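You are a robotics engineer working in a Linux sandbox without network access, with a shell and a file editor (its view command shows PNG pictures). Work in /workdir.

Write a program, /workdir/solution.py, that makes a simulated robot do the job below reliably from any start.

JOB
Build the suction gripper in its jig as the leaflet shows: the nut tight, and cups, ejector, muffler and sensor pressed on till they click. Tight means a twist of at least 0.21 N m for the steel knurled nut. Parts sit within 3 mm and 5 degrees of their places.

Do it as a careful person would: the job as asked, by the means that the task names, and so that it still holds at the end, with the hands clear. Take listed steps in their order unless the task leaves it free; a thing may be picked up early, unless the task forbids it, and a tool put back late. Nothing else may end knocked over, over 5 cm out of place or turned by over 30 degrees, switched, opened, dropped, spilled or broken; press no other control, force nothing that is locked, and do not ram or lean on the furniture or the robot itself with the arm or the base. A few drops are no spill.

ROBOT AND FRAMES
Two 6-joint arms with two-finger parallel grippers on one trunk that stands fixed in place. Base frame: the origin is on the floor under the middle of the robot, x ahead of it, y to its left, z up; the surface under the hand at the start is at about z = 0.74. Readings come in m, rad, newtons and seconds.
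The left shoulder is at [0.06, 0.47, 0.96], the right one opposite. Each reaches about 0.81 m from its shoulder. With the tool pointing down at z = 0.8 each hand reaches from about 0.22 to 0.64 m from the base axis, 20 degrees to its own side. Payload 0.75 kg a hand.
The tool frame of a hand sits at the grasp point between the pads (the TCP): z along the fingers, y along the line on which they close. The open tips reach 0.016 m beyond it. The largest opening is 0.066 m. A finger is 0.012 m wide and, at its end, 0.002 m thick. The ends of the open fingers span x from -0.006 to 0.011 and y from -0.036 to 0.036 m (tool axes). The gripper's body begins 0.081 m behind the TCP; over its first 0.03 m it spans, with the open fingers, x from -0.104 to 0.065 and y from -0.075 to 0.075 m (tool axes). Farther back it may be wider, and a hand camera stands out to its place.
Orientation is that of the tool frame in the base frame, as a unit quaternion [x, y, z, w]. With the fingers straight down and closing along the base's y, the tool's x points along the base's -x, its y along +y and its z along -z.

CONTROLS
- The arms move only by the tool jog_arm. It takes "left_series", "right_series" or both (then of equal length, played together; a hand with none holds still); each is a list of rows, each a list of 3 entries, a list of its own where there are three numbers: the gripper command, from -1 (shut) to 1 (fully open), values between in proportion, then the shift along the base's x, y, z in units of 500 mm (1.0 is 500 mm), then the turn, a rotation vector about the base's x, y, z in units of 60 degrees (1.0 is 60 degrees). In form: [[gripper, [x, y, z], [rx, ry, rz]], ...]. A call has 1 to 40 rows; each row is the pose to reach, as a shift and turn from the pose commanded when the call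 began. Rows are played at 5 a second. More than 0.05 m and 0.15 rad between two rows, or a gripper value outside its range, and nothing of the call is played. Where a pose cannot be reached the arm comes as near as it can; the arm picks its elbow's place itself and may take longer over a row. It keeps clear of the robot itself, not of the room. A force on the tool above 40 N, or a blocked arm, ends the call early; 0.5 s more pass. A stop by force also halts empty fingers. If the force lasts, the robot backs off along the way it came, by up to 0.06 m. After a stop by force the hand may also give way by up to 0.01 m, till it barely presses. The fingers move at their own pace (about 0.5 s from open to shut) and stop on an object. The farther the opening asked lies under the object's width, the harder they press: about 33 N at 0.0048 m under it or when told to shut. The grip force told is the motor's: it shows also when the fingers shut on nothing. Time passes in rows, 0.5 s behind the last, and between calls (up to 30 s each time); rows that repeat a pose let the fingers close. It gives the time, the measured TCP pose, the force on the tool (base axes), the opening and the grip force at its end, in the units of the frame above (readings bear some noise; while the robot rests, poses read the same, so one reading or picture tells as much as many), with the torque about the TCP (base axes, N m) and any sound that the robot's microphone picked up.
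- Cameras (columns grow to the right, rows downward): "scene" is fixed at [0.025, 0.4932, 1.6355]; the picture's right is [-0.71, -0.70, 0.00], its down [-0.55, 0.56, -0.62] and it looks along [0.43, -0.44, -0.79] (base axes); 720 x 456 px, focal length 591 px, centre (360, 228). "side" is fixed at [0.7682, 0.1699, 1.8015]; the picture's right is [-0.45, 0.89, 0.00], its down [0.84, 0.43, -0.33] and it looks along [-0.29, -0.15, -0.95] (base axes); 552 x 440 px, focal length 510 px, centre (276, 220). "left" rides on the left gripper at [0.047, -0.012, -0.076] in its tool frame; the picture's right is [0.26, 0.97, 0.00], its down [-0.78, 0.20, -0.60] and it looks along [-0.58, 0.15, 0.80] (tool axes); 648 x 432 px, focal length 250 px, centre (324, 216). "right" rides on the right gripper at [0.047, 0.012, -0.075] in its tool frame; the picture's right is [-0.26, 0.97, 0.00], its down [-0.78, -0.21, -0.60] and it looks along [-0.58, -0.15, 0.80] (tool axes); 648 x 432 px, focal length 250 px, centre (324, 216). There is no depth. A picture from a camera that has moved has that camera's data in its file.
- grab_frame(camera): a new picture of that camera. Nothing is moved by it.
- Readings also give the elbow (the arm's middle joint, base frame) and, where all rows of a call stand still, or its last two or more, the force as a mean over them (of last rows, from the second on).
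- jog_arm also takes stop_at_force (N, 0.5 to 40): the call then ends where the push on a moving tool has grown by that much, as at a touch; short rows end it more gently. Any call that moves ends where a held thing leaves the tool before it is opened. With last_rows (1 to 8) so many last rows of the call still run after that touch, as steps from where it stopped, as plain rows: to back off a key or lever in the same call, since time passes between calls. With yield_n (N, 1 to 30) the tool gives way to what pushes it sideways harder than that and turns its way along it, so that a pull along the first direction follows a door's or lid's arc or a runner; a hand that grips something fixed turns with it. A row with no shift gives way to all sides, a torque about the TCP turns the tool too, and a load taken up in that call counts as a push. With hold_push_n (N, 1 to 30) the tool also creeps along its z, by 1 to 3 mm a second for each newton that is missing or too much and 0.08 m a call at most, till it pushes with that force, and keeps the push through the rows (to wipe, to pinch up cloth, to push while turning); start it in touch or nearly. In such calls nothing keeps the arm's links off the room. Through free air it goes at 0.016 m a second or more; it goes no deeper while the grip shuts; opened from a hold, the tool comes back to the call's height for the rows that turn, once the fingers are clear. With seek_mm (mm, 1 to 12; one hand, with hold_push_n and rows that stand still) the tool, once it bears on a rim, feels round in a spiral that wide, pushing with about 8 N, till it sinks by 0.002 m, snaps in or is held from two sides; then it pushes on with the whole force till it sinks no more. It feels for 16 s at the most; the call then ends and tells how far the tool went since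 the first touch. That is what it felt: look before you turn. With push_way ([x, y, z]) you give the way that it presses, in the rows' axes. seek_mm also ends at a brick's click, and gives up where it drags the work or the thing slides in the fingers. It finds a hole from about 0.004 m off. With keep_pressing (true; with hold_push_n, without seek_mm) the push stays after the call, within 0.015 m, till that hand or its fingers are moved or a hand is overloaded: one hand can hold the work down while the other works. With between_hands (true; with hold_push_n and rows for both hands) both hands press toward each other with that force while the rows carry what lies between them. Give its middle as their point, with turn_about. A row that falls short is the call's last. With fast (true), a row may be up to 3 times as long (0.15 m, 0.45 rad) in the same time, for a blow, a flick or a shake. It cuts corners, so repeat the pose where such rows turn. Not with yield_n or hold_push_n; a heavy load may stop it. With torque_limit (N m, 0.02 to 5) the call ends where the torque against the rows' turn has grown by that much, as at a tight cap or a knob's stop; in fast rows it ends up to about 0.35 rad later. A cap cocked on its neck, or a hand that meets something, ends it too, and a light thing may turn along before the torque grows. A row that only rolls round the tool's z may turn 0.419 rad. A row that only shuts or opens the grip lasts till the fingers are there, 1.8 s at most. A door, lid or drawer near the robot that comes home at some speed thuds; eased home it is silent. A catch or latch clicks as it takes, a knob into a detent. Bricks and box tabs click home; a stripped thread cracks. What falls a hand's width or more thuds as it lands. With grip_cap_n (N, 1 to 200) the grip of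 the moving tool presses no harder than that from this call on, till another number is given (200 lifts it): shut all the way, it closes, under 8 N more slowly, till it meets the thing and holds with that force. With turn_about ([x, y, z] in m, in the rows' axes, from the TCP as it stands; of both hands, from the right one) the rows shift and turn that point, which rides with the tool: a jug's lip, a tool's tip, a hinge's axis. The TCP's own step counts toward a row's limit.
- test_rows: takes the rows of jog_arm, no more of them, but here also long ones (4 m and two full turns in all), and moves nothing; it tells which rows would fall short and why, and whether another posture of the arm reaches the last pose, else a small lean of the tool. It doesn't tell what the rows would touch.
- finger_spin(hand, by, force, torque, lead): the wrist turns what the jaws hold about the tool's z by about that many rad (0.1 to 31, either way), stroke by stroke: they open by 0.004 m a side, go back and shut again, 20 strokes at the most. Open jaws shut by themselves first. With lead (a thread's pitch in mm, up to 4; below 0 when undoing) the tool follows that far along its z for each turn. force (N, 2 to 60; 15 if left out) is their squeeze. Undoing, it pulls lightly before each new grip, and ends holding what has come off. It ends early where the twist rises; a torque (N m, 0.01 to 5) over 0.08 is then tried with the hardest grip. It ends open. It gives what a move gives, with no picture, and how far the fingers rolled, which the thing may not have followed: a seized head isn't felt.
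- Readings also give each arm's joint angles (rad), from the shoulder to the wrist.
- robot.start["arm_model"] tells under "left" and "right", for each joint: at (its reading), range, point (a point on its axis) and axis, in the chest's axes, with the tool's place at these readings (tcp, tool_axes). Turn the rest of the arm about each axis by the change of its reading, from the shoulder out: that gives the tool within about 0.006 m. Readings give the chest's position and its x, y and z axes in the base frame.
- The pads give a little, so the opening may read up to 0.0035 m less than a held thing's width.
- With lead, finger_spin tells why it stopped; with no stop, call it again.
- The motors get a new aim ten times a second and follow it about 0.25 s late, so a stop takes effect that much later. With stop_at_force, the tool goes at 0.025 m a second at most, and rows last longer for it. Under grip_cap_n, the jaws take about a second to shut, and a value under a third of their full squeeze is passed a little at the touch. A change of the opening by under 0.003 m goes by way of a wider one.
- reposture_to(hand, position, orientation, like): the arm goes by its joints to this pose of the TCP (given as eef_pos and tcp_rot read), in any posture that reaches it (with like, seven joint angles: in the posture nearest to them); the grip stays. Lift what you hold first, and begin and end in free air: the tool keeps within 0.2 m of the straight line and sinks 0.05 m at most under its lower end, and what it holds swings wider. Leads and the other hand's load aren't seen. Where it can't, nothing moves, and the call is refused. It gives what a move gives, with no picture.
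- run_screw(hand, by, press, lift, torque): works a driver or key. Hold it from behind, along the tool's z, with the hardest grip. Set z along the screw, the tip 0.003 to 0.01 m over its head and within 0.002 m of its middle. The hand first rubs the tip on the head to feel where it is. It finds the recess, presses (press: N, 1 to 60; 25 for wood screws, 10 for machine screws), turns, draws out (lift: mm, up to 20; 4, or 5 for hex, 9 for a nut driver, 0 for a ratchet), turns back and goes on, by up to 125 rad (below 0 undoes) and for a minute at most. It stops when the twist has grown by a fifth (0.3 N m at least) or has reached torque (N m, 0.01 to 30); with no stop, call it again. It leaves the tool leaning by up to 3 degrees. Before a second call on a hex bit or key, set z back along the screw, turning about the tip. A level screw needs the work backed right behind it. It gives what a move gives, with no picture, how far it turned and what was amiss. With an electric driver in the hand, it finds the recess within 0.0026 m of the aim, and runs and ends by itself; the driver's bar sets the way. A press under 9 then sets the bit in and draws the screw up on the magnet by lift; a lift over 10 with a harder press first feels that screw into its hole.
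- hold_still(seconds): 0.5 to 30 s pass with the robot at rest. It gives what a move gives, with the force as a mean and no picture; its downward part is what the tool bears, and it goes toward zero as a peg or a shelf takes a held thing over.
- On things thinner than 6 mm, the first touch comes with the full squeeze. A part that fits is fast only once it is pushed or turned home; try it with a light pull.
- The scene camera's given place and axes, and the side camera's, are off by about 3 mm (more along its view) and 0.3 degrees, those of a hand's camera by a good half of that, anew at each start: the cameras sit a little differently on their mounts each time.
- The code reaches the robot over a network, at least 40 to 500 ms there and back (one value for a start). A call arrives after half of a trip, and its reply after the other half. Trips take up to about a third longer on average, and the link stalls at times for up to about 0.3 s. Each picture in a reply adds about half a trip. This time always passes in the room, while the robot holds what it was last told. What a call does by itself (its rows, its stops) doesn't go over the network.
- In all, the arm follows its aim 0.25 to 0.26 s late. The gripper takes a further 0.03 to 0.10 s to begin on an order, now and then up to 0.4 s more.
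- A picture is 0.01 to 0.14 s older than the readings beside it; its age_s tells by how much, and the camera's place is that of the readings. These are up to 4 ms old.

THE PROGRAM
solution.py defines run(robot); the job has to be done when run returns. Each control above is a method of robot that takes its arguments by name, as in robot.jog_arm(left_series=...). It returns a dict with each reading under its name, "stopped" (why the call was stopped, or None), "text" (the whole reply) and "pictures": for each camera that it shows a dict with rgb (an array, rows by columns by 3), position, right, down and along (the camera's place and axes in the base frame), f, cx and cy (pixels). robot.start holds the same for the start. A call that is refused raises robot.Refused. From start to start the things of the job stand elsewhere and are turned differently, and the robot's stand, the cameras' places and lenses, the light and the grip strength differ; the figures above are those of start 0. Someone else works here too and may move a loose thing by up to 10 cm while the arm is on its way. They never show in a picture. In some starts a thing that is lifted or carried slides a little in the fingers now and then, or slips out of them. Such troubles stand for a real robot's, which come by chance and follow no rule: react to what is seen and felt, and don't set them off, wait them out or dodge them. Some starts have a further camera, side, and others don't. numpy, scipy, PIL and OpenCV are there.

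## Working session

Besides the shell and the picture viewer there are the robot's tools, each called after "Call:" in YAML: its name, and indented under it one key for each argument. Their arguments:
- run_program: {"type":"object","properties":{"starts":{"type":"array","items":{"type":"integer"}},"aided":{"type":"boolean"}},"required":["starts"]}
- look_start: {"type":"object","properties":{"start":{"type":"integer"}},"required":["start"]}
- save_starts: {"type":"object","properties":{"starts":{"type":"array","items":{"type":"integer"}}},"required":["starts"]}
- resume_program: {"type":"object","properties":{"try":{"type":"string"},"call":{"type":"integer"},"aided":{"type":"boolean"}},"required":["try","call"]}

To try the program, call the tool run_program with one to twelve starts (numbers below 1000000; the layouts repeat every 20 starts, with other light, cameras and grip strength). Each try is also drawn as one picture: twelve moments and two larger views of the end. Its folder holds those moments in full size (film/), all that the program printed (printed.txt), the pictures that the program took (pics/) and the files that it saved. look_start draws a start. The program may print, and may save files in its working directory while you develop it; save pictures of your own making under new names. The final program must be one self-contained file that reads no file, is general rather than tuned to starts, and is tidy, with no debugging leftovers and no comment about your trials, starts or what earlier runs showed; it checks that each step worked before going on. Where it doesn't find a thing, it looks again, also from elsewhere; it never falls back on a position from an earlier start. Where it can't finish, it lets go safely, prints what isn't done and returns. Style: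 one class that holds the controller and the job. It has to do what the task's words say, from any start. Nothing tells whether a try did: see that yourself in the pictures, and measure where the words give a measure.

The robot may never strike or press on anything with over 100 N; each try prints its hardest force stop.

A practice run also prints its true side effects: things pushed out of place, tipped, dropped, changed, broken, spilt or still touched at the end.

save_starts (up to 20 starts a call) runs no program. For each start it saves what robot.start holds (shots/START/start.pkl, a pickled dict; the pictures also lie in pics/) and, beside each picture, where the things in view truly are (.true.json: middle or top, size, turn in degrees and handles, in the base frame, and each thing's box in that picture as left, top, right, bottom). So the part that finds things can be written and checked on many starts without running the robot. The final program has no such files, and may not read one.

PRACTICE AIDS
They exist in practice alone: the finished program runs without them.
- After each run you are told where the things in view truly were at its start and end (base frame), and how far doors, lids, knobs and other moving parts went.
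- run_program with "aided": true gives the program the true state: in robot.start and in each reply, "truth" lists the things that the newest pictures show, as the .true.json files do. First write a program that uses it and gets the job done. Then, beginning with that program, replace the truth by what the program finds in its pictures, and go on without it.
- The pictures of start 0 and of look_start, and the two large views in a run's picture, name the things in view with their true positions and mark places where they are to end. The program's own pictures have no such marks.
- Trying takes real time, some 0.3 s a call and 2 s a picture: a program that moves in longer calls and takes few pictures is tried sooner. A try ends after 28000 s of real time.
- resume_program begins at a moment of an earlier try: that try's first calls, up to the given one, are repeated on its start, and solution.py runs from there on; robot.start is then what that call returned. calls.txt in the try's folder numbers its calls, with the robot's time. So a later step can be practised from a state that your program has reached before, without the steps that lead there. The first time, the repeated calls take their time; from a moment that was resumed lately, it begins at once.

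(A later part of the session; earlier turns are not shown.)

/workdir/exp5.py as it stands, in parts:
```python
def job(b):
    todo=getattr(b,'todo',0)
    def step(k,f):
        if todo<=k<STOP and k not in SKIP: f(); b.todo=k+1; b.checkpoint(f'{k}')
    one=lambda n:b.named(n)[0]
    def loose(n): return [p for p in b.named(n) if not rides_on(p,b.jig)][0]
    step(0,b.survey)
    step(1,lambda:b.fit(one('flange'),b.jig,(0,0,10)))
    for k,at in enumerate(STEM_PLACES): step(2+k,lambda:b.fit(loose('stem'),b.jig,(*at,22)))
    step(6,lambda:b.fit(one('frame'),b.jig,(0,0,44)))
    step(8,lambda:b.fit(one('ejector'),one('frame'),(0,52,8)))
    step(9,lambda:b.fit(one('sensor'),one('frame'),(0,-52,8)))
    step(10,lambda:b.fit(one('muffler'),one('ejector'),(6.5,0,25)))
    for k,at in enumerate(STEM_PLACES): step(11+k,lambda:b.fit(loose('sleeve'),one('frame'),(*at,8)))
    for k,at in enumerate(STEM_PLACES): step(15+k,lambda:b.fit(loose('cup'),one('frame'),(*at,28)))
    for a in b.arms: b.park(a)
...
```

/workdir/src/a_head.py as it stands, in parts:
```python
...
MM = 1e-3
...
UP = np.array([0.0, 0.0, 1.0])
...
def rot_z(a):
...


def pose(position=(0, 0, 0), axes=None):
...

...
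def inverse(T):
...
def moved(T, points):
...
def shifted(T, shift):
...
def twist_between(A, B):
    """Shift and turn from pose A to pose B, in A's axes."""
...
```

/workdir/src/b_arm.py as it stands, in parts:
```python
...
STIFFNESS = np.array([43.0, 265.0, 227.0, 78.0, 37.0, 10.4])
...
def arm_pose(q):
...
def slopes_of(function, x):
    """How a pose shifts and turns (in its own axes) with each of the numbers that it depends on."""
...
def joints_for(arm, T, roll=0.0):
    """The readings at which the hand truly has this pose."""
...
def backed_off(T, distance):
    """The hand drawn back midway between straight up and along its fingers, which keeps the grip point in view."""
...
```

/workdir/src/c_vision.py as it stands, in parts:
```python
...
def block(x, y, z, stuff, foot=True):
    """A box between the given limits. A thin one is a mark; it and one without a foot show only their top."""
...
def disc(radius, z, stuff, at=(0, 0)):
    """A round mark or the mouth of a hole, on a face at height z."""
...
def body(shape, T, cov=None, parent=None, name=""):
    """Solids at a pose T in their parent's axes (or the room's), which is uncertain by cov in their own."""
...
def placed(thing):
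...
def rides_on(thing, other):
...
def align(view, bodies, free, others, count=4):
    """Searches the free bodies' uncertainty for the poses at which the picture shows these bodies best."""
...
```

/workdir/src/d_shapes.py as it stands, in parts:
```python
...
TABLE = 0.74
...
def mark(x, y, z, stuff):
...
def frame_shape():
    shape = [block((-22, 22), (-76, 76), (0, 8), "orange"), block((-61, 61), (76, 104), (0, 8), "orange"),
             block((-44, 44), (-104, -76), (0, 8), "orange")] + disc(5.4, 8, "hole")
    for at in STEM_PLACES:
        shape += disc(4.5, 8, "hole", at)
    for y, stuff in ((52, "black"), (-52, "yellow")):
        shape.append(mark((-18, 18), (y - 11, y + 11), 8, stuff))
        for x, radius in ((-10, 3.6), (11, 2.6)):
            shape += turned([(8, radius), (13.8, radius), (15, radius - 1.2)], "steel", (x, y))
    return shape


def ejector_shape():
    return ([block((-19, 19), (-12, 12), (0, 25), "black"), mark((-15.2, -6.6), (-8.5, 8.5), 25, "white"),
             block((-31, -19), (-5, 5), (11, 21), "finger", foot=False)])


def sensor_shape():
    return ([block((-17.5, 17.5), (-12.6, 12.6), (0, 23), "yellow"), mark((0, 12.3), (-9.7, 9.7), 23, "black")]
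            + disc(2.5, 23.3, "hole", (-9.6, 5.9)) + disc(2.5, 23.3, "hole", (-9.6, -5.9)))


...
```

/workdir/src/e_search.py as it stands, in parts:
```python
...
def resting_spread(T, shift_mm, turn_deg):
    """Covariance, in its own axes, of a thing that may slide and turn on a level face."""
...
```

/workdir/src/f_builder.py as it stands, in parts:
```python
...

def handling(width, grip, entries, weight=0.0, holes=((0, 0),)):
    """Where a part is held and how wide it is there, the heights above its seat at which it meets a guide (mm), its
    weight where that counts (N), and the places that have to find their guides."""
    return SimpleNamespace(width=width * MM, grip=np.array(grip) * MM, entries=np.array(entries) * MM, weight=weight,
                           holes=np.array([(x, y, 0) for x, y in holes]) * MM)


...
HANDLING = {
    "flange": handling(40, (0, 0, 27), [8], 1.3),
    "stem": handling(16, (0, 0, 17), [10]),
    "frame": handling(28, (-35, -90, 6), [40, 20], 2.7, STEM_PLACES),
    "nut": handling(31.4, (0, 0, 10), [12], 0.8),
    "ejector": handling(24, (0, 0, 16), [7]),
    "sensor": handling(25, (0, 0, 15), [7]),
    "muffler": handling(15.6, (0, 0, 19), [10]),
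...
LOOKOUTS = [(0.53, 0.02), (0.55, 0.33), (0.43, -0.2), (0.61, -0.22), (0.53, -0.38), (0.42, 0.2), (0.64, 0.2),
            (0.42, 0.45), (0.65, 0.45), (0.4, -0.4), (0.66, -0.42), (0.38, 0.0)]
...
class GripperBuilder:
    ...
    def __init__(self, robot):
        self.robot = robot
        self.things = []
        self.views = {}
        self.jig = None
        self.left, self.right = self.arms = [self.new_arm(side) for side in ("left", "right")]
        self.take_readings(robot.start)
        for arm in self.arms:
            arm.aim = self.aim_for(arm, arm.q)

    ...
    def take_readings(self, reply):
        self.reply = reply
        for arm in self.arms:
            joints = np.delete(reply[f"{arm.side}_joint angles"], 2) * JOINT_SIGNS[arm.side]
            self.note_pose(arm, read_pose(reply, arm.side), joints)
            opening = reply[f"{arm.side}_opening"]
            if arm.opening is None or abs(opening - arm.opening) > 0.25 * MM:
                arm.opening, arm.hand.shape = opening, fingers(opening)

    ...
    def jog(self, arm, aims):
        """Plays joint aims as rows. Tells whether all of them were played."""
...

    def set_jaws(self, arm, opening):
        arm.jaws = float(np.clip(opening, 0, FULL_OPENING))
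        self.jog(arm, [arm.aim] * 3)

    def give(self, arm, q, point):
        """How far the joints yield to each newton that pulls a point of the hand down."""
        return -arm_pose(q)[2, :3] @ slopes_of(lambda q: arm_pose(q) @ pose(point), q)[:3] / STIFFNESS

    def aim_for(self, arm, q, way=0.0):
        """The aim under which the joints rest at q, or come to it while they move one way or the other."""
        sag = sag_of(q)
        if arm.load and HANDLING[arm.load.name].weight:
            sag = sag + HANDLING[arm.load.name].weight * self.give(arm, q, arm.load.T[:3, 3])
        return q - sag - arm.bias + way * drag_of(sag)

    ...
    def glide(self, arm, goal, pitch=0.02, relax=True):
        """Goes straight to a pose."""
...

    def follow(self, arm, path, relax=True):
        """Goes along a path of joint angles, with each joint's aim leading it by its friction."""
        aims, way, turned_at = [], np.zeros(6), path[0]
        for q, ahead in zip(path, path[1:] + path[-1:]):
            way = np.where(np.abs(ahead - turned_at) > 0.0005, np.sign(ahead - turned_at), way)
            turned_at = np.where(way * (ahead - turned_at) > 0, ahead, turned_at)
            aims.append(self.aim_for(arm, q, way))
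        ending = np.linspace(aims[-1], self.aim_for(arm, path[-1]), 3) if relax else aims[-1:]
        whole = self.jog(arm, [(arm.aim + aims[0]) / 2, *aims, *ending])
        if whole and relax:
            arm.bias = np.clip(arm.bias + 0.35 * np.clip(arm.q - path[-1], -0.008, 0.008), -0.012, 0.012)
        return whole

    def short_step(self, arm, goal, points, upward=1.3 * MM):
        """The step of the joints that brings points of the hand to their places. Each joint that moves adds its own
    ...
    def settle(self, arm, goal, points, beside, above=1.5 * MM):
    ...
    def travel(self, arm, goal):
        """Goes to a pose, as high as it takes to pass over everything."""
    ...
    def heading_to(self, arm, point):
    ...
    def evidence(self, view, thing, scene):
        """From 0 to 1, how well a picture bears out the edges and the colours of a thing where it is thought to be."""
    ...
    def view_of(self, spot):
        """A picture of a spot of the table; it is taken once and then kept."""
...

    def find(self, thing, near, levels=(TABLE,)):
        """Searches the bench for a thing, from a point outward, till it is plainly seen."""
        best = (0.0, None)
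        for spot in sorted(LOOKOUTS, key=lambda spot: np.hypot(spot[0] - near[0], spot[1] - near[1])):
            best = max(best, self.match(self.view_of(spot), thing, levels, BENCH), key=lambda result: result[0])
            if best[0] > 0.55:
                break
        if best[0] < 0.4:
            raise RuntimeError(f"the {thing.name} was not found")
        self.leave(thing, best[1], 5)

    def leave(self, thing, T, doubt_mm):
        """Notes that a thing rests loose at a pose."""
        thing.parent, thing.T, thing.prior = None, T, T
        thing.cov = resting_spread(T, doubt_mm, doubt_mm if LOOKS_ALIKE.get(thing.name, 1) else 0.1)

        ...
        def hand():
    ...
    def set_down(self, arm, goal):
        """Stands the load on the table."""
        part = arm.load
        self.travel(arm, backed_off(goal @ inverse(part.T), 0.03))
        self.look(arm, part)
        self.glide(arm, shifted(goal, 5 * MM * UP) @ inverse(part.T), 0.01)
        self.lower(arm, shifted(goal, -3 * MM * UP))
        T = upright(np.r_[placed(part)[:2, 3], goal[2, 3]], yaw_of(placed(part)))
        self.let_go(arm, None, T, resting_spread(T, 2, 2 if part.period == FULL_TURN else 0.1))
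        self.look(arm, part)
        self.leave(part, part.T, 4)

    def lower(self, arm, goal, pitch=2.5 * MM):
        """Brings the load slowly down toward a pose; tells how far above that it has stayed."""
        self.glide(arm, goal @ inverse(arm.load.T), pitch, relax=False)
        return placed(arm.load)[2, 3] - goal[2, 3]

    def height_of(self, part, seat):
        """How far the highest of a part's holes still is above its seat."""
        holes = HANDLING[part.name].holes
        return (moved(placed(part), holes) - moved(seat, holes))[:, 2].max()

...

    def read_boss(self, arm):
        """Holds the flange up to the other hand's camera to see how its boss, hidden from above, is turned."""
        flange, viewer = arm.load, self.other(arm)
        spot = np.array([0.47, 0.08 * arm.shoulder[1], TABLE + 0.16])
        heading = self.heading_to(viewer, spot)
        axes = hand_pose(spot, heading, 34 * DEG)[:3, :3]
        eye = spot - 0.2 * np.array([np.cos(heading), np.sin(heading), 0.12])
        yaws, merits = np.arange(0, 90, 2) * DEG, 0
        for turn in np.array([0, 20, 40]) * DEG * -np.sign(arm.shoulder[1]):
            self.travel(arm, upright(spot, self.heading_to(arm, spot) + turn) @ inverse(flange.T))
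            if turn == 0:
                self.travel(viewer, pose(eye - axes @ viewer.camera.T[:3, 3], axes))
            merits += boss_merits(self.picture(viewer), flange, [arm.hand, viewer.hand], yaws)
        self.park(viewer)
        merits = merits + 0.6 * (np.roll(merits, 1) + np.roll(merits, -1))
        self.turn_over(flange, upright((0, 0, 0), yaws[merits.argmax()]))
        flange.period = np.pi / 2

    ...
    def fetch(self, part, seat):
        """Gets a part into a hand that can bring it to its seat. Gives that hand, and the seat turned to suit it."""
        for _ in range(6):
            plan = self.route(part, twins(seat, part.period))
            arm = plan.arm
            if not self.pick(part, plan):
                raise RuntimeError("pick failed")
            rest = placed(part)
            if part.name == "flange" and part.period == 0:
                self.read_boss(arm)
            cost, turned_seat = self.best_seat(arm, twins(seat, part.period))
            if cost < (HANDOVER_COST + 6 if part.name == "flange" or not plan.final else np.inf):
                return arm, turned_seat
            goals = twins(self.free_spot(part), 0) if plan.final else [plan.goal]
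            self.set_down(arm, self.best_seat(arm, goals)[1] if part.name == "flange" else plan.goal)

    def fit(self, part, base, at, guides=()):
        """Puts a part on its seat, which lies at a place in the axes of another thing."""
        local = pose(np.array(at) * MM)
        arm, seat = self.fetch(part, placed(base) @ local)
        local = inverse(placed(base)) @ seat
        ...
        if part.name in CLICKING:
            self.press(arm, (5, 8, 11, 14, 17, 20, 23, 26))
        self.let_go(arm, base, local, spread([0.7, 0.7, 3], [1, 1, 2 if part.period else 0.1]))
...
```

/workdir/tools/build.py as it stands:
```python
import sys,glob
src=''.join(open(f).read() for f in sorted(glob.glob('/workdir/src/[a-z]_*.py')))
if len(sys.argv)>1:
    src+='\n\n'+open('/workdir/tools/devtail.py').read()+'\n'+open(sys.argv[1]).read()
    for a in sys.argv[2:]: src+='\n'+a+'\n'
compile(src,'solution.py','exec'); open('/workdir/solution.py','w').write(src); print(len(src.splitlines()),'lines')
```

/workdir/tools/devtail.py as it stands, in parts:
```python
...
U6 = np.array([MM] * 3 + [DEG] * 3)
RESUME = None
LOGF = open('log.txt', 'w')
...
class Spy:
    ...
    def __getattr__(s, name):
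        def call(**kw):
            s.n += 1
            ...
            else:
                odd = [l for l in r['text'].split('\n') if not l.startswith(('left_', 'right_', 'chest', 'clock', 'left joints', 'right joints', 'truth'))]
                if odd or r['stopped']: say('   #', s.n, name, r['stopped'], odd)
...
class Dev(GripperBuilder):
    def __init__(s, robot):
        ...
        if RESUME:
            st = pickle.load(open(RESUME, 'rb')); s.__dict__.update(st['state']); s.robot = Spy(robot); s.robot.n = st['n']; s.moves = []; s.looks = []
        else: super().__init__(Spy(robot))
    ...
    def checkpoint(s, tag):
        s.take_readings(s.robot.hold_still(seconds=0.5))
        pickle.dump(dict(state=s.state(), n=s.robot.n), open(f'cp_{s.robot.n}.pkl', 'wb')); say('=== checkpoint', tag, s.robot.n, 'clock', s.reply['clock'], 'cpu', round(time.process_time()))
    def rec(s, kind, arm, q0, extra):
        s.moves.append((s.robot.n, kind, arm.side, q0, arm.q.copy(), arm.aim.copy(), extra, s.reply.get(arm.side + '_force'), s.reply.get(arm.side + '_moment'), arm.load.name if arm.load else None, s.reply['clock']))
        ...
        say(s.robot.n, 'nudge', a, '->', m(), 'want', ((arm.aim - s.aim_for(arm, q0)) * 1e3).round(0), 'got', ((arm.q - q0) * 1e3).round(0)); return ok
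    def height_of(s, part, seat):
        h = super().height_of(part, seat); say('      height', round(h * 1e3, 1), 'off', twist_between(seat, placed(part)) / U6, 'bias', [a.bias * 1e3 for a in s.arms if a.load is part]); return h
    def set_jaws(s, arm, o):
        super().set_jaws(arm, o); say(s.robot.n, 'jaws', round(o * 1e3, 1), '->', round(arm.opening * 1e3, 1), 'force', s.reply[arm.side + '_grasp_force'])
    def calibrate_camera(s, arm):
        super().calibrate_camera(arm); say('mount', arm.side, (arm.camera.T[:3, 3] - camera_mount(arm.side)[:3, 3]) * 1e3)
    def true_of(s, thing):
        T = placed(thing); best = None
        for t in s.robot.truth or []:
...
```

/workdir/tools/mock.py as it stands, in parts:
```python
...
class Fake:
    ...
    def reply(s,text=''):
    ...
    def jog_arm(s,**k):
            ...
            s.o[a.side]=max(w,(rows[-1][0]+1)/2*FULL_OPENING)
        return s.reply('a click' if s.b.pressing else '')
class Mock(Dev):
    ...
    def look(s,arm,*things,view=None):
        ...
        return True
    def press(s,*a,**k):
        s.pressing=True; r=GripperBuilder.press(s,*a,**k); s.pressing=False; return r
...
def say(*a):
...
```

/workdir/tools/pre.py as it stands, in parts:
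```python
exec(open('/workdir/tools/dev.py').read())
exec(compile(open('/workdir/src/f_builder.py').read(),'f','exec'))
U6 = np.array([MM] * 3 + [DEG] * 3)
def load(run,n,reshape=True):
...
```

View /workdir/v/a.png

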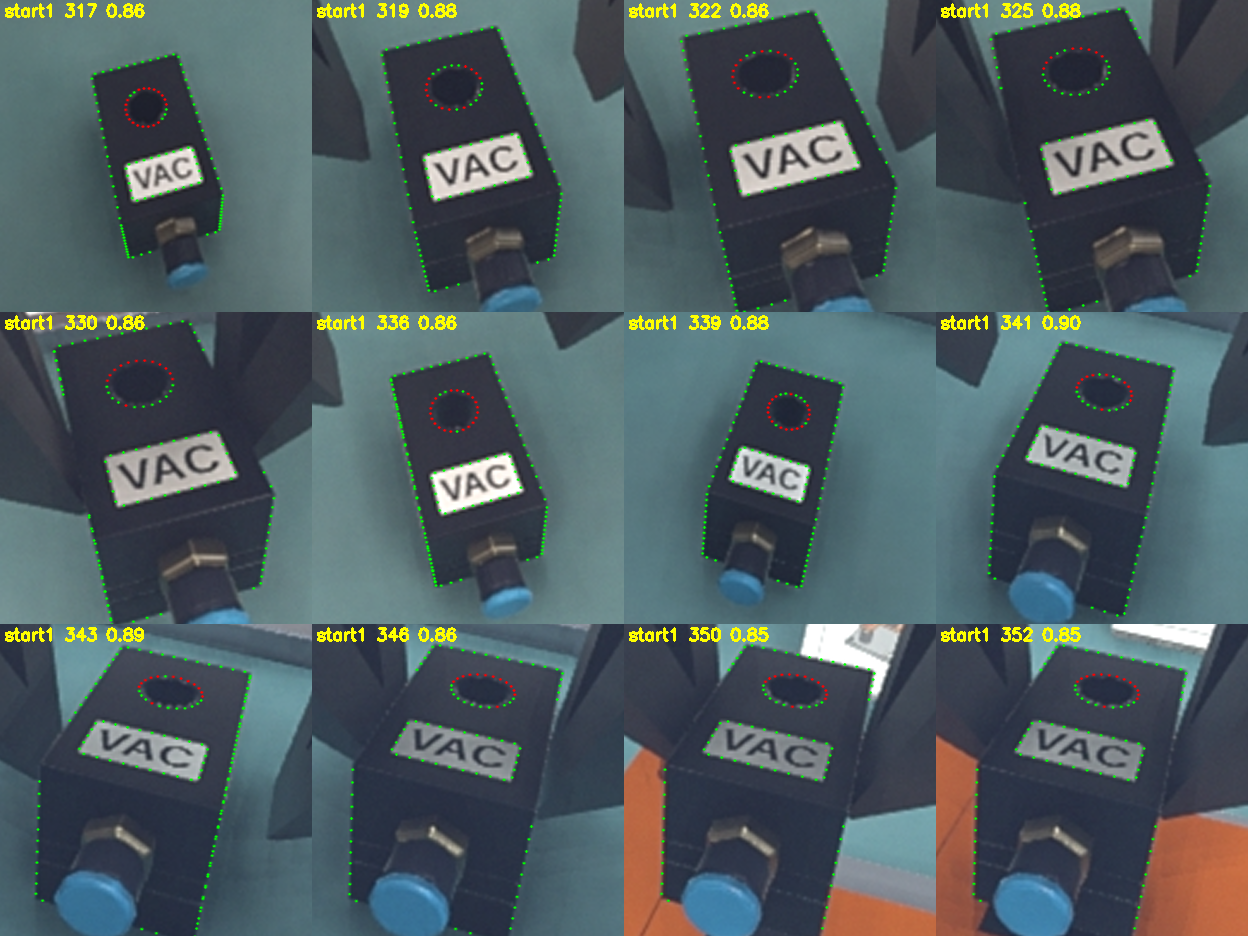

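```bash
cd /workdir; python3 - <<'E'
p='src/d_shapes.py'; s=open(p).read()
s=s.replace('''    return ([block((-17.5, 17.5), (-12.6, 12.6), (0, 23), "yellow"), mark((0, 12.3), (-9.7, 9.7), 23, "black")]
            + disc(2.5, 23.3, "hole", (-9.6, 5.9)) + disc(2.5, 23.3, "hole", (-9.6, -5.9)))''','''    return ([block((-18, 18), (-13, 13), (0, 24), "yellow"), mark((0, 12.7), (-10, 10), 24, "black")]
            + disc(2.7, 24.3, "hole", (-9.7, 6.1)) + disc(2.7, 24.3, "hole", (-9.7, -6.1)))''')
s=s.replace('mark((-15.2, -6.6), (-8.5, 8.5), 25, "white")','mark((-15.3, -6.7), (-8.3, 8.3), 25, "white")')
s=s.replace('block((-31, -19), (-5, 5), (11, 21), "finger", foot=False)','block((-31, -19), (-5.5, 5.5), (10.5, 21.5), "finger", foot=False)')
s=s.replace('((-10, 3.6), (11, 2.6))','((-10, 3.5), (11, 2.4))').replace('disc(4.5, 8, "hole", at)','disc(4.7, 8, "hole", at)')
open(p,'w').write(s)
p='src/f_builder.py'; s=open(p).read()
s=s.replace('"sensor": handling(25,','"sensor": handling(26,')
s=s.replace('''        self.reply = reply
''','''        self.reply = reply
        self.clicked |= "snap" in reply["text"] or "click" in reply["text"]
''').replace('''        self.jig = None
        self.left''','''        self.jig = None
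        self.clicked = False
        self.left''')
s=s.replace('''    def give(self, arm, q, point):
        """How far the joints yield to each newton that pulls a point of the hand down."""
        return -arm_pose(q)[2, :3] @ slopes_of(lambda q: arm_pose(q) @ pose(point), q)[:3] / STIFFNESS
''','''    def give(self, arm, q):
        """How far the joints yield to each newton that acts on the load along x, y and z."""
        return arm_pose(q)[:3, :3] @ slopes_of(lambda q: arm_pose(q) @ pose(arm.load.T[:3, 3]), q)[:3] / STIFFNESS
''').replace("sag = sag + HANDLING[arm.load.name].weight * self.give(arm, q, arm.load.T[:3, 3])","sag = sag - HANDLING[arm.load.name].weight * self.give(arm, q)[2]")
s=s.replace('''    def follow(self, arm, path, relax=True):
        """Goes along a path of joint angles, with each joint's aim leading it by its friction."""
        aims, way, turned_at = [], np.zeros(6), path[0]
        for q, ahead in zip(path, path[1:] + path[-1:]):
            way = np.where(np.abs(ahead - turned_at) > 0.0005, np.sign(ahead - turned_at), way)
            turned_at = np.where(way * (ahead - turned_at) > 0, ahead, turned_at)
            aims.append(self.aim_for(arm, q, way))
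        ending = np.linspace(aims[-1], self.aim_for(arm, path[-1]), 3) if relax else aims[-1:]
        whole = self.jog(arm, [(arm.aim + aims[0]) / 2, *aims, *ending])
''','''    def aims_along(self, arm, path):
        """The aims for a path of joint angles, each joint's leading it by its friction."""
        aims, way, turned_at = [], np.zeros(6), path[0]
        for q, ahead in zip(path, path[1:] + path[-1:]):
            way = np.where(np.abs(ahead - turned_at) > 0.0005, np.sign(ahead - turned_at), way)
            turned_at = np.where(way * (ahead - turned_at) > 0, ahead, turned_at)
            aims.append(self.aim_for(arm, q, way))
        return [(arm.aim + aims[0]) / 2, *aims]

    def follow(self, arm, path, relax=True):
        aims = self.aims_along(arm, path)
        whole = self.jog(arm, [*aims, *(np.linspace(aims[-1], self.aim_for(arm, path[-1]), 3) if relax else aims[-1:])])
''')
a=s.index("    def lower(self"); b=s.index("    def read_boss")
s=s[:a]+'''    def sinking(self, arm, drop):
        """The step of the joints that takes the hand straight down."""
        return joints_for(arm, shifted(arm.hand.T, -drop * UP), arm.q[3]) - arm.q

    def bear(self, arm, step, force, sway=False):
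        """Takes a step of the joints and then bears straight down with the load. A mere order to go deeper would
        push it outward. A swaying force helps it down a chamfer on which friction holds it."""
        count = int(np.linalg.norm(twist_between(arm_pose(arm.q), arm_pose(arm.q + step))[:3]) / (2.5 * MM)) + 2
        aims = self.aims_along(arm, list(np.linspace(arm.q, arm.q + step, count)))
        pushes = [-force * share * UP for share in (0, 0.5, 1, 1)]
        if sway:
            axes = rot_z(self.heading_to(arm, arm.hand.T[:3, 3]))
            pushes += [axes @ [0.5 * np.cos(a), 0.2 * np.sin(a), -1] * force for a in np.arange(4, 19) * np.pi / 4]
            pushes += [-force * UP] * 2
        return self.jog(arm, [*aims, *(aims[-1] + np.array(pushes) @ self.give(arm, arm.q + step))])

    def height_of(self, part, seat):
        """How far the highest of a part's holes still is above its seat."""
        holes = HANDLING[part.name].holes
        return (moved(placed(part), holes) - moved(seat, holes))[:, 2].max()

    def work_down(self, arm, seat, level, stalls=0):
        """Works the load down its guides to a height above its seat. Tells whether it got there."""
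        part = arm.load
        while stalls < 3:
            left = self.height_of(part, seat) - level
            if left < 1.5 * MM:
                return True
            force = HANDLING[part.name].force * (1 + 0.25 * stalls)
            self.bear(arm, self.sinking(arm, 1 * MM if stalls else left), force, sway=stalls > 0)
            stalls = stalls + 1 if self.height_of(part, seat) - level > left - 1.5 * MM else 0
        return self.height_of(part, seat) - level < 1.5 * MM

    def thread(self, arm, home, guides, entry):
        """Brings the load over a rim that it meets at some height above its seat, home(). Tells whether it went in."""
        part = arm.load
        how = HANDLING[part.name]

        def over(height):
            return shifted(home(), (entry + height) * UP) @ inverse(part.T)

        for _ in range(6):
            self.glide(arm, over(5 * MM), 0.005)
            self.look(arm, *guides, part)
            holes = moved(part.T, how.holes)
            self.settle(arm, over(4.5 * MM), holes, 0.8 * MM + 0.004 * np.abs(how.holes).max(), 3 * MM)
            self.bear(arm, self.short_step(arm, over(-3 * MM), holes, 2 * MM), 0.7 * how.force)
            if self.work_down(arm, home(), entry - 5.5 * MM, 1 + (self.height_of(part, home()) > entry - 0.7 * MM)):
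                self.look(arm, *guides, part)
                if self.height_of(part, home()) < entry - 3 * MM:
                    return True
            self.look(arm, *guides, part)
        return False

    def insert(self, arm, home, guides=()):
        """Threads the load into its guides and lowers it to its seat. Tells whether it got there."""
        entries = HANDLING[arm.load.name].entries
        self.travel(arm, backed_off(shifted(home(), entries[0] * UP) @ inverse(arm.load.T), 0.04))
        self.look(arm, *guides, arm.load)
        self.clicked = False
        for entry, level in zip(entries, [*entries[1:] + 7 * MM, 0]):
            if not (self.thread(arm, home, guides, entry) and self.work_down(arm, home(), level)):
                return False
        return True

    def press(self, arm, forces):
        """Pushes the load straight down with these forces in turn, till it clicks."""
        for force in forces:
            if self.clicked or not self.bear(arm, self.sinking(arm, 1 * MM), force):
                break
        return self.clicked

'''+s[b:]
s=s.replace("        self.lower(arm, shifted(goal, -3 * MM * UP))\n","        self.bear(arm, self.sinking(arm, self.height_of(part, goal) + 1.5 * MM), 0)\n")
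s=s.replace("self.press(arm, (5, 8, 11, 14, 17, 20, 23, 26))","self.press(arm, (5, 8, 11, 14, 17, 20))")
s=s.replace('''def handling(width, grip, entries, weight=0.0, holes=((0, 0),)):''','''def handling(width, grip, entries, force=4.0, weight=0.0, holes=((0, 0),)):''').replace("weight=weight,\n","force=force,\n").replace("holes=np.array([(x, y, 0) for x, y in holes]) * MM)","weight=weight, holes=np.array([(x, y, 0) for x, y in holes]) * MM)")
s=s.replace('[8], 1.3)','[8], weight=1.3)').replace('[40, 20], 2.7,','[40, 20], 2.0, 2.7,').replace('[12], 0.8)','[12], weight=0.8)')
open(p,'w').write(s)
p='tools/devtail.py'; s=open(p).read()
a=s.index("    def height_of"); b=s.index("    def set_jaws")
s=s[:a]+'''    def height_of(s, part, seat):
        s.seat = seat; return super().height_of(part, seat)
    def insert(s, arm, home, *a):
        s.seat = home(); return super().insert(arm, home, *a)
    def bear(s, arm, step, force, sway=False):
        h = lambda: (twist_between(s.seat, placed(arm.load)) / U6).round(1); a = h(); ok = super().bear(arm, step, force, sway)
        say(s.robot.n, 'bear', arm.load.name, round(force, 1), 'sway' * sway, a[:3], '->', h(), 'F', s.reply[arm.side + '_force'], 'CLICK' * s.clicked); return ok
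'''+s[b:]
a=s.index("    def press("); b=s.index("    def read_boss"); s=s[:a]+s[b:]
s=s.replace("'right joints', 'truth'))]","'right joints', 'truth', 'stops so far')) and l]")
s=s.replace("'cpu', round(time.process_time()))\n    def rec","'cpu', round(time.process_time()), 'wall', round(time.time() - T0))\n    def rec").replace("RESUME = None","RESUME = None; T0 = time.time()")
s=s.replace("s.robot.n = st['n'];","s.robot.n = st['n']; s.clicked = False;")
open(p,'w').write(s)
E
sed -i 's/(6.5,0,25)/(6.1,0,25)/' exp5.py; sed -i "s/'a click'/'heard: snap'/" tools/mock.py; python3 tools/build.py exp5.py; python3 tools/mock.py runs/023_start3/cp_38.pkl | grep  "===\|Err\|line" | cut -c1-130; grep bear /tmp/log.txt | head -20
```

```text
1650 lines
=== 1 54 clock 48 cpu 2
=== 2 83 clock 121 cpu 4
=== 3 112 clock 198 cpu 6
=== 4 127 clock 237 cpu 6
=== 5 142 clock 272 cpu 7
=== 6 160 clock 321 cpu 7
=== 8 187 clock 394 cpu 9
=== 9 215 clock 463 cpu 13
=== 10 245 clock 541 cpu 15
=== 11 274 clock 616 cpu 17
=== 12 302 clock 693 cpu 19
=== 13 316 clock 732 cpu 20
=== 14 330 clock 768 cpu 20
=== 15 358 clock 840 cpu 22
=== 16 385 clock 912 cpu 24
=== 17 400 clock 952 cpu 25
=== 18 415 clock 990 cpu 25
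51 bear flange 2.8  [ 0.  0. 13.] -> [-1.1  0.9  0.7  0.2  0.3  0. ] F [0, 0, 0] 
66 bear stem 0  [-0.   0.1  5. ] -> [ 0.1  0.1 -1.4  0.  -0.  -0. ] F [0, 0, 0] 
79 bear stem 2.8  [-0.  -0.1 15. ] -> [-1.3  0.2  2.6  0.1  0.5  0. ] F [0, 0, 0] 
80 bear stem 4.0  [-1.3  0.2  2.6] -> [-3.8  0.5 -6.6  0.2  1.1  0. ] F [0, 0, 0] 
95 bear stem 0  [-0. -0.  5.] -> [ 0.2  0.1 -1.4  0.  -0.  -0. ] F [0, 0, 0] 
108 bear stem 2.8  [ 0.   0.1 15. ] -> [-1.3  0.   3.1  0.   0.5 -0. ] F [0, 0, 0] 
109 bear stem 4.0  [-1.3  0.   3.1] -> [-3.1  0.1 -5.4  0.   1.  -0. ] F [0, 0, 0] 
123 bear stem 2.8  [ 0. -0. 15.] -> [-1.3 -0.   2.9  0.   0.5 -0. ] F [0, 0, 0] 
124 bear stem 4.0  [-1.3 -0.   2.9] -> [-5.5  0.3 -8.2  0.1  1.4 -0. ] F [0, 0, 0] 
138 bear stem 2.8  [-0.1 -0.1 14.9] -> [-1.2 -0.1  3.8 -0.   0.5  0. ] F [0, 0, 0] 
139 bear stem 4.0  [-1.2 -0.1  3.8] -> [-4.6 -0.5 -6.  -0.1  1.2  0. ] F [0, 0, 0] 
153 bear frame 1.4  [ 0.1 -0.  45. ] -> [-0.5 -0.3 34.7 -0.2  0.4 -0.1] F [0, 0, 0] 
154 bear frame 2.0  [-0.5 -0.3 34.7] -> [-1.8 -1.6 21.3 -0.6  0.7  0. ] F [0, 0, 0] 
156 bear frame 1.4  [ 0.  -0.2 25. ] -> [-0.4 -0.4 14.6 -0.2  0.3 -0. ] F [0, 0, 0] 
157 bear frame 2.0  [-0.4 -0.4 14.6] -> [-1.8 -1.7 -5.5 -0.6  0.6  0.1] F [0, 0, 0] 
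170 bear ejector 0  [-0. -0.  5.] -> [ 0.1  0.1 -1.4  0.  -0.   0. ] F [0, 0, 0] 
183 bear ejector 2.8  [ 0. -0. 12.] -> [-0.8  0.8  0.1  0.4  0.4  0. ] F [0, 0, 0] 
184 bear ejector 5  [-0.8  0.8  0.1] -> [ -3.8   3.8 -10.3   1.1   1.2   0. ] F [0, 0, 0] CLICK
199 bear sensor 0  [-0.  -0.2  5. ] -> [-0.  -0.3 -1.5  0.   0.  -0.1] F [0, 0, 0] CLICK
211 bear sensor 2.8  [-0.1  0.1 12. ] -> [-1.3 -1.4 -0.6 -0.7  0.6 -0.2] F [0, 0, 0] 
```

```bash
cd /workdir; python3 - <<'E'
p='src/f_builder.py'; s=open(p).read()
s=s.replace('''                    return True
            self.look(arm, *guides, part)
        return False
''','''                    return True
        return False
''')
s=s.replace('''        for entry, level in zip(entries, [*entries[1:] + 7 * MM, 0]):
            if not (self.thread(arm, home, guides, entry) and self.work_down(arm, home(), level)):
                return False
        return True
''','''        for entry in entries:
            if not self.thread(arm, home, guides, entry):
                break
            if self.work_down(arm, home(), 0):
                return True
        return False
''')
s=s.replace("self.sinking(arm, 1 * MM if stalls else left), force","self.sinking(arm, 1 * MM if stalls else min(left, 12 * MM)), force")
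s=s.replace('''    def find(self, thing, near, levels=(TABLE,)):
        """Searches the bench for a thing, from a point outward, till it is plainly seen."""
        best = (0.0, None)
        for spot in sorted(LOOKOUTS, key=lambda spot: np.hypot(spot[0] - near[0], spot[1] - near[1])):
''','''    def find(self, thing, near, levels=(TABLE,)):
        """Searches the bench for a thing, from a point outward, till it is plainly seen."""
        best = (0.0, None)
        for spot in sorted({near, *LOOKOUTS}, key=lambda spot: np.hypot(spot[0] - near[0], spot[1] - near[1])):
''')
s=s.replace('''    def leave(self, thing, T, doubt_mm):''','''    def find_again(self, part):
        """Searches for a part that is not where it was: first for what it stood in, then for the part itself."""
        self.views, stand = {}, part.parent
        if stand is not None and not rides_on(stand, self.jig):
            self.find(stand, tuple(placed(stand)[:2, 3]))
            if self.shows(self.view_of(tuple(placed(part)[:2, 3])), part):
                return
        self.leave(part, placed(part), 5)
        self.find(part, tuple(part.T[:2, 3]), (TABLE, TABLE + (0.014 if part.name == "frame" else 0.008)))

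    def shows(self, view, part):
        """Whether a picture shows a part where it should be."""
        known = [b for b in self.things if b is not part] + [view.hand]
        copy = body(part.shape, placed(part), resting_spread(placed(part), 4, 0.1))
        align(view, [copy], [copy], known)
        return self.evidence(view, copy, known) > 0.4

    def leave(self, thing, T, doubt_mm):''')
s=s.replace('''                raise RuntimeError("pick failed")
''','''                self.find_again(part)
                continue
''')
open(p,'w').write(s)
E
python3 tools/build.py exp5.py; python3 tools/mock.py runs/023_start3/cp_38.pkl | grep  "Err\|line\|=== 18" | cut -c1-130
```

```text
1669 lines
=== 18 416 clock 994 cpu 24
```

Call:
run_program:
  starts: [3,12,7,5]
  aided: true

```text
start 3: the program ran to its end; ended at 144 s after 62 calls; force stops 0; side effects: tool flange is still touched; picture: runs/024_start3/film.png
truly, at the start (base frame, m): round tool flange middle [0.399, -0.139, 0.767], turned -58.0 degrees; orange gripper frame middle [0.63, -0.214, 0.761], turned -75.0 degrees; steel cup stem middle [0.53, 0.381, 0.779], turned -86.0 degrees; red spring sleeve middle [0.471, 0.378, 0.758], turned -86.0 degrees; steel cup stem middle [0.534, 0.327, 0.779], turned -86.0 degrees; red spring sleeve middle [0.474, 0.323, 0.758], turned -86.0 degrees; steel cup stem middle [0.538, 0.272, 0.779], turned -86.0 degrees; red spring sleeve middle [0.478, 0.268, 0.758], turned -86.0 degrees; steel cup stem middle [0.541, 0.217, 0.779], turned -86.0 degrees; red spring sleeve middle [0.481, 0.213, 0.758], turned -86.0 degrees; blue suction cup middle [0.411, 0.374, 0.764], turned -86.0 degrees; blue suction cup middle [0.414, 0.319, 0.764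], turned -86.0 degrees; blue suction cup middle [0.418, 0.264, 0.764], turned -86.0 degrees; blue suction cup middle [0.421, 0.209, 0.764], turned -86.0 degrees; steel knurled nut middle [0.489, -0.233, 0.747], turned -94.0 degrees; black vacuum ejector middle [0.378, -0.301, 0.752], turned -67.0 degrees
truly, at the end (base frame, m): round tool flange middle [0.535, 0.03, 0.777], turned 1.0 degrees; orange gripper frame middle [0.63, -0.214, 0.761], turned -75.0 degrees; steel cup stem middle [0.53, 0.381, 0.779], turned -86.0 degrees; red spring sleeve middle [0.471, 0.378, 0.758], turned -86.0 degrees; steel cup stem middle [0.534, 0.327, 0.779], turned -86.0 degrees; red spring sleeve middle [0.474, 0.323, 0.758], turned -86.0 degrees; steel cup stem middle [0.538, 0.272, 0.779], turned -86.0 degrees; red spring sleeve middle [0.478, 0.268, 0.758], turned -86.0 degrees; steel cup stem middle [0.541, 0.217, 0.779], turned -86.0 degrees; red spring sleeve middle [0.481, 0.213, 0.758], turned -86.0 degrees; blue suction cup middle [0.411, 0.374, 0.764], turned -86.0 degrees; blue suction cup middle [0.414, 0.319, 0.764], turned -86.0 degrees; blue suction cup middle [0.418, 0.264, 0.764], turned -86.0 degrees; blue suction cup middle [0.421, 0.209, 0.764], turned -86.0 degrees; steel knurled nut middle [0.489, -0.233, 0.747], turned -94.0 degrees; black vacuum ejector middle [0.378, -0.301, 0.752], turned -67.0 degrees
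reply[arm.side + '_force'], 'CLICK' * s.clicked); return ok
                                                           ~~~~~~~^~~~~~
TypeError: can't multiply sequence by non-int of type 'numpy.bool'

calls 62

start 12: the program ran to its end; ended at 163 s after 66 calls; force stops 0; side effects: tool flange is still touched; picture: runs/024_start12/film.png
truly, at the start (base frame, m): round tool flange middle [0.482, -0.16, 0.767], turned -104.0 degrees; orange gripper frame middle [0.594, -0.211, 0.761], turned -90.0 degrees; steel cup stem middle [0.615, 0.451, 0.779], turned -80.0 degrees; red spring sleeve middle [0.556, 0.441, 0.758], turned -80.0 degrees; steel cup stem middle [0.624, 0.397, 0.779], turned -80.0 degrees; red spring sleeve middle [0.565, 0.387, 0.758], turned -80.0 degrees; steel cup stem middle [0.634, 0.343, 0.779], turned -80.0 degrees; red spring sleeve middle [0.575, 0.333, 0.758], turned -80.0 degrees; steel cup stem middle [0.643, 0.289, 0.779], turned -80.0 degrees; red spring sleeve middle [0.584, 0.278, 0.758], turned -80.0 degrees; blue suction cup middle [0.497, 0.431, 0.764], turned -80.0 degrees; blue suction cup middle [0.506, 0.376, 0.764], turned -80.0 degrees; blue suction cup middle [0.516, 0.322, 0.764], turned -80.0 degrees; blue suction cup middle [0.525, 0.268, 0.764], turned -80.0 degrees; steel knurled nut middle [0.402, -0.146, 0.747], turned -114.0 degrees; black vacuum ejector middle [0.459, -0.229, 0.752], turned -87.0 degrees
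truly, at the end (base frame, m): round tool flange middle [0.541, 0.03, 0.785], turned 1.0 degrees; orange gripper frame middle [0.594, -0.211, 0.761], turned -90.0 degrees; steel cup stem middle [0.615, 0.451, 0.779], turned -80.0 degrees; red spring sleeve middle [0.556, 0.441, 0.758], turned -80.0 degrees; steel cup stem middle [0.624, 0.397, 0.779], turned -80.0 degrees; red spring sleeve middle [0.565, 0.387, 0.758], turned -80.0 degrees; steel cup stem middle [0.634, 0.343, 0.779], turned -80.0 degrees; red spring sleeve middle [0.575, 0.333, 0.758], turned -80.0 degrees; steel cup stem middle [0.643, 0.289, 0.779], turned -80.0 degrees; red spring sleeve middle [0.584, 0.278, 0.758], turned -80.0 degrees; blue suction cup middle [0.497, 0.431, 0.764], turned -80.0 degrees; blue suction cup middle [0.506, 0.376, 0.764], turned -80.0 degrees; blue suction cup middle [0.516, 0.322, 0.764], turned -80.0 degrees; blue suction cup middle [0.525, 0.268, 0.764], turned -80.0 degrees; steel knurled nut middle [0.402, -0.146, 0.747], turned -114.0 degrees; black vacuum ejector middle [0.459, -0.229, 0.752], turned -87.0 degrees
reply[arm.side + '_force'], 'CLICK' * s.clicked); return ok
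                                                           ~~~~~~~^~~~~~
TypeError: can't multiply sequence by non-int of type 'numpy.bool'

calls 66

start 7: the program ran to its end; ended at 338 s after 162 calls; force stops 0; side effects: cup stem is still touched; picture: runs/024_start7/film.png
truly, at the start (base frame, m): round tool flange middle [0.42, -0.123, 0.767], turned -57.0 degrees; orange gripper frame middle [0.622, -0.192, 0.761], turned -95.0 degrees; steel cup stem middle [0.556, 0.423, 0.779], turned -69.0 degrees; red spring sleeve middle [0.499, 0.401, 0.758], turned -69.0 degrees; steel cup stem middle [0.575, 0.371, 0.779], turned -69.0 degrees; red spring sleeve middle [0.519, 0.35, 0.758], turned -69.0 degrees; steel cup stem middle [0.594, 0.32, 0.779], turned -69.0 degrees; red spring sleeve middle [0.538, 0.298, 0.758], turned -69.0 degrees; steel cup stem middle [0.614, 0.268, 0.779], turned -69.0 degrees; red spring sleeve middle [0.558, 0.247, 0.758], turned -69.0 degrees; blue suction cup middle [0.443, 0.38, 0.764], turned -69.0 degrees; blue suction cup middle [0.463, 0.329, 0.764], turned -69.0 degrees; blue suction cup middle [0.482, 0.277, 0.764], turned -69.0 degrees; blue suction cup middle [0.502, 0.226, 0.764], turned -69.0 degrees; steel knurled nut middle [0.458, -0.21, 0.747], turned -91.0 degrees; black vacuum ejector middle [0.381, -0.23, 0.752], turned -83.0 degrees
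truly, at the end (base frame, m): round tool flange middle [0.535, 0.03, 0.777], turned 0.0 degrees; orange gripper frame middle [0.622, -0.192, 0.761], turned -95.0 degrees; steel cup stem middle [0.555, 0.423, 0.779], turned -69.0 degrees; red spring sleeve middle [0.499, 0.402, 0.758], turned -69.0 degrees; steel cup stem middle [0.575, 0.371, 0.779], turned -69.0 degrees; red spring sleeve middle [0.518, 0.35, 0.758], turned -69.0 degrees; steel cup stem middle [0.503, -0.061, 0.794], turned -135.0 degrees; red spring sleeve middle [0.538, 0.299, 0.758], turned -69.0 degrees; steel cup stem middle [0.566, -0.06, 0.793], turned -134.0 degrees; red spring sleeve middle [0.557, 0.247, 0.758], turned -69.0 degrees; blue suction cup middle [0.443, 0.38, 0.764], turned -69.0 degrees; blue suction cup middle [0.462, 0.329, 0.764], turned -69.0 degrees; blue suction cup middle [0.482, 0.277, 0.764], turned -69.0 degrees; blue suction cup middle [0.501, 0.226, 0.764], turned -69.0 degrees; steel knurled nut middle [0.458, -0.21, 0.747], turned -91.0 degrees; black vacuum ejector middle [0.381, -0.23, 0.752], turned -83.0 degrees
reply[arm.side + '_force'], 'CLICK' * s.clicked); return ok
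                                                           ~~~~~~~^~~~~~
TypeError: can't multiply sequence by non-int of type 'numpy.bool'

calls 162

start 5: the program ran to its end; ended at 162 s after 67 calls; force stops 0; side effects: tool flange is still touched; picture: runs/024_start5/film.png
truly, at the start (base frame, m): round tool flange middle [0.374, -0.103, 0.767], turned -92.0 degrees; orange gripper frame middle [0.617, -0.193, 0.761], turned -89.0 degrees; steel cup stem middle [0.55, 0.368, 0.779], turned -96.0 degrees; red spring sleeve middle [0.49, 0.374, 0.758], turned -96.0 degrees; steel cup stem middle [0.545, 0.314, 0.779], turned -96.0 degrees; red spring sleeve middle [0.485, 0.32, 0.758], turned -96.0 degrees; steel cup stem middle [0.539, 0.259, 0.779], turned -96.0 degrees; red spring sleeve middle [0.479, 0.265, 0.758], turned -96.0 degrees; steel cup stem middle [0.534, 0.204, 0.779], turned -96.0 degrees; red spring sleeve middle [0.474, 0.21, 0.758], turned -96.0 degrees; blue suction cup middle [0.431, 0.38, 0.764], turned -96.0 degrees; blue suction cup middle [0.425, 0.326, 0.764], turned -96.0 degrees; blue suction cup middle [0.42, 0.271, 0.764], turned -96.0 degrees; blue suction cup middle [0.414, 0.216, 0.764], turned -96.0 degrees; steel knurled nut middle [0.501, -0.204, 0.747], turned -97.0 degrees; black vacuum ejector middle [0.457, -0.273, 0.752], turned -90.0 degrees
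truly, at the end (base frame, m): round tool flange middle [0.53, 0.036, 0.786], turned -90.0 degrees; orange gripper frame middle [0.617, -0.193, 0.761], turned -89.0 degrees; steel cup stem middle [0.55, 0.368, 0.779], turned -96.0 degrees; red spring sleeve middle [0.49, 0.374, 0.758], turned -96.0 degrees; steel cup stem middle [0.545, 0.314, 0.779], turned -96.0 degrees; red spring sleeve middle [0.485, 0.32, 0.758], turned -96.0 degrees; steel cup stem middle [0.539, 0.259, 0.779], turned -96.0 degrees; red spring sleeve middle [0.479, 0.265, 0.758], turned -96.0 degrees; steel cup stem middle [0.534, 0.204, 0.779], turned -96.0 degrees; red spring sleeve middle [0.474, 0.21, 0.758], turned -96.0 degrees; blue suction cup middle [0.431, 0.38, 0.764], turned -96.0 degrees; blue suction cup middle [0.425, 0.326, 0.764], turned -96.0 degrees; blue suction cup middle [0.42, 0.271, 0.764], turned -96.0 degrees; blue suction cup middle [0.414, 0.216, 0.764], turned -96.0 degrees; steel knurled nut middle [0.501, -0.204, 0.747], turned -97.0 degrees; black vacuum ejector middle [0.457, -0.273, 0.752], turned -90.0 degrees
reply[arm.side + '_force'], 'CLICK' * s.clicked); return ok
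                                                           ~~~~~~~^~~~~~
TypeError: can't multiply sequence by non-int of type 'numpy.bool'

calls 67
```

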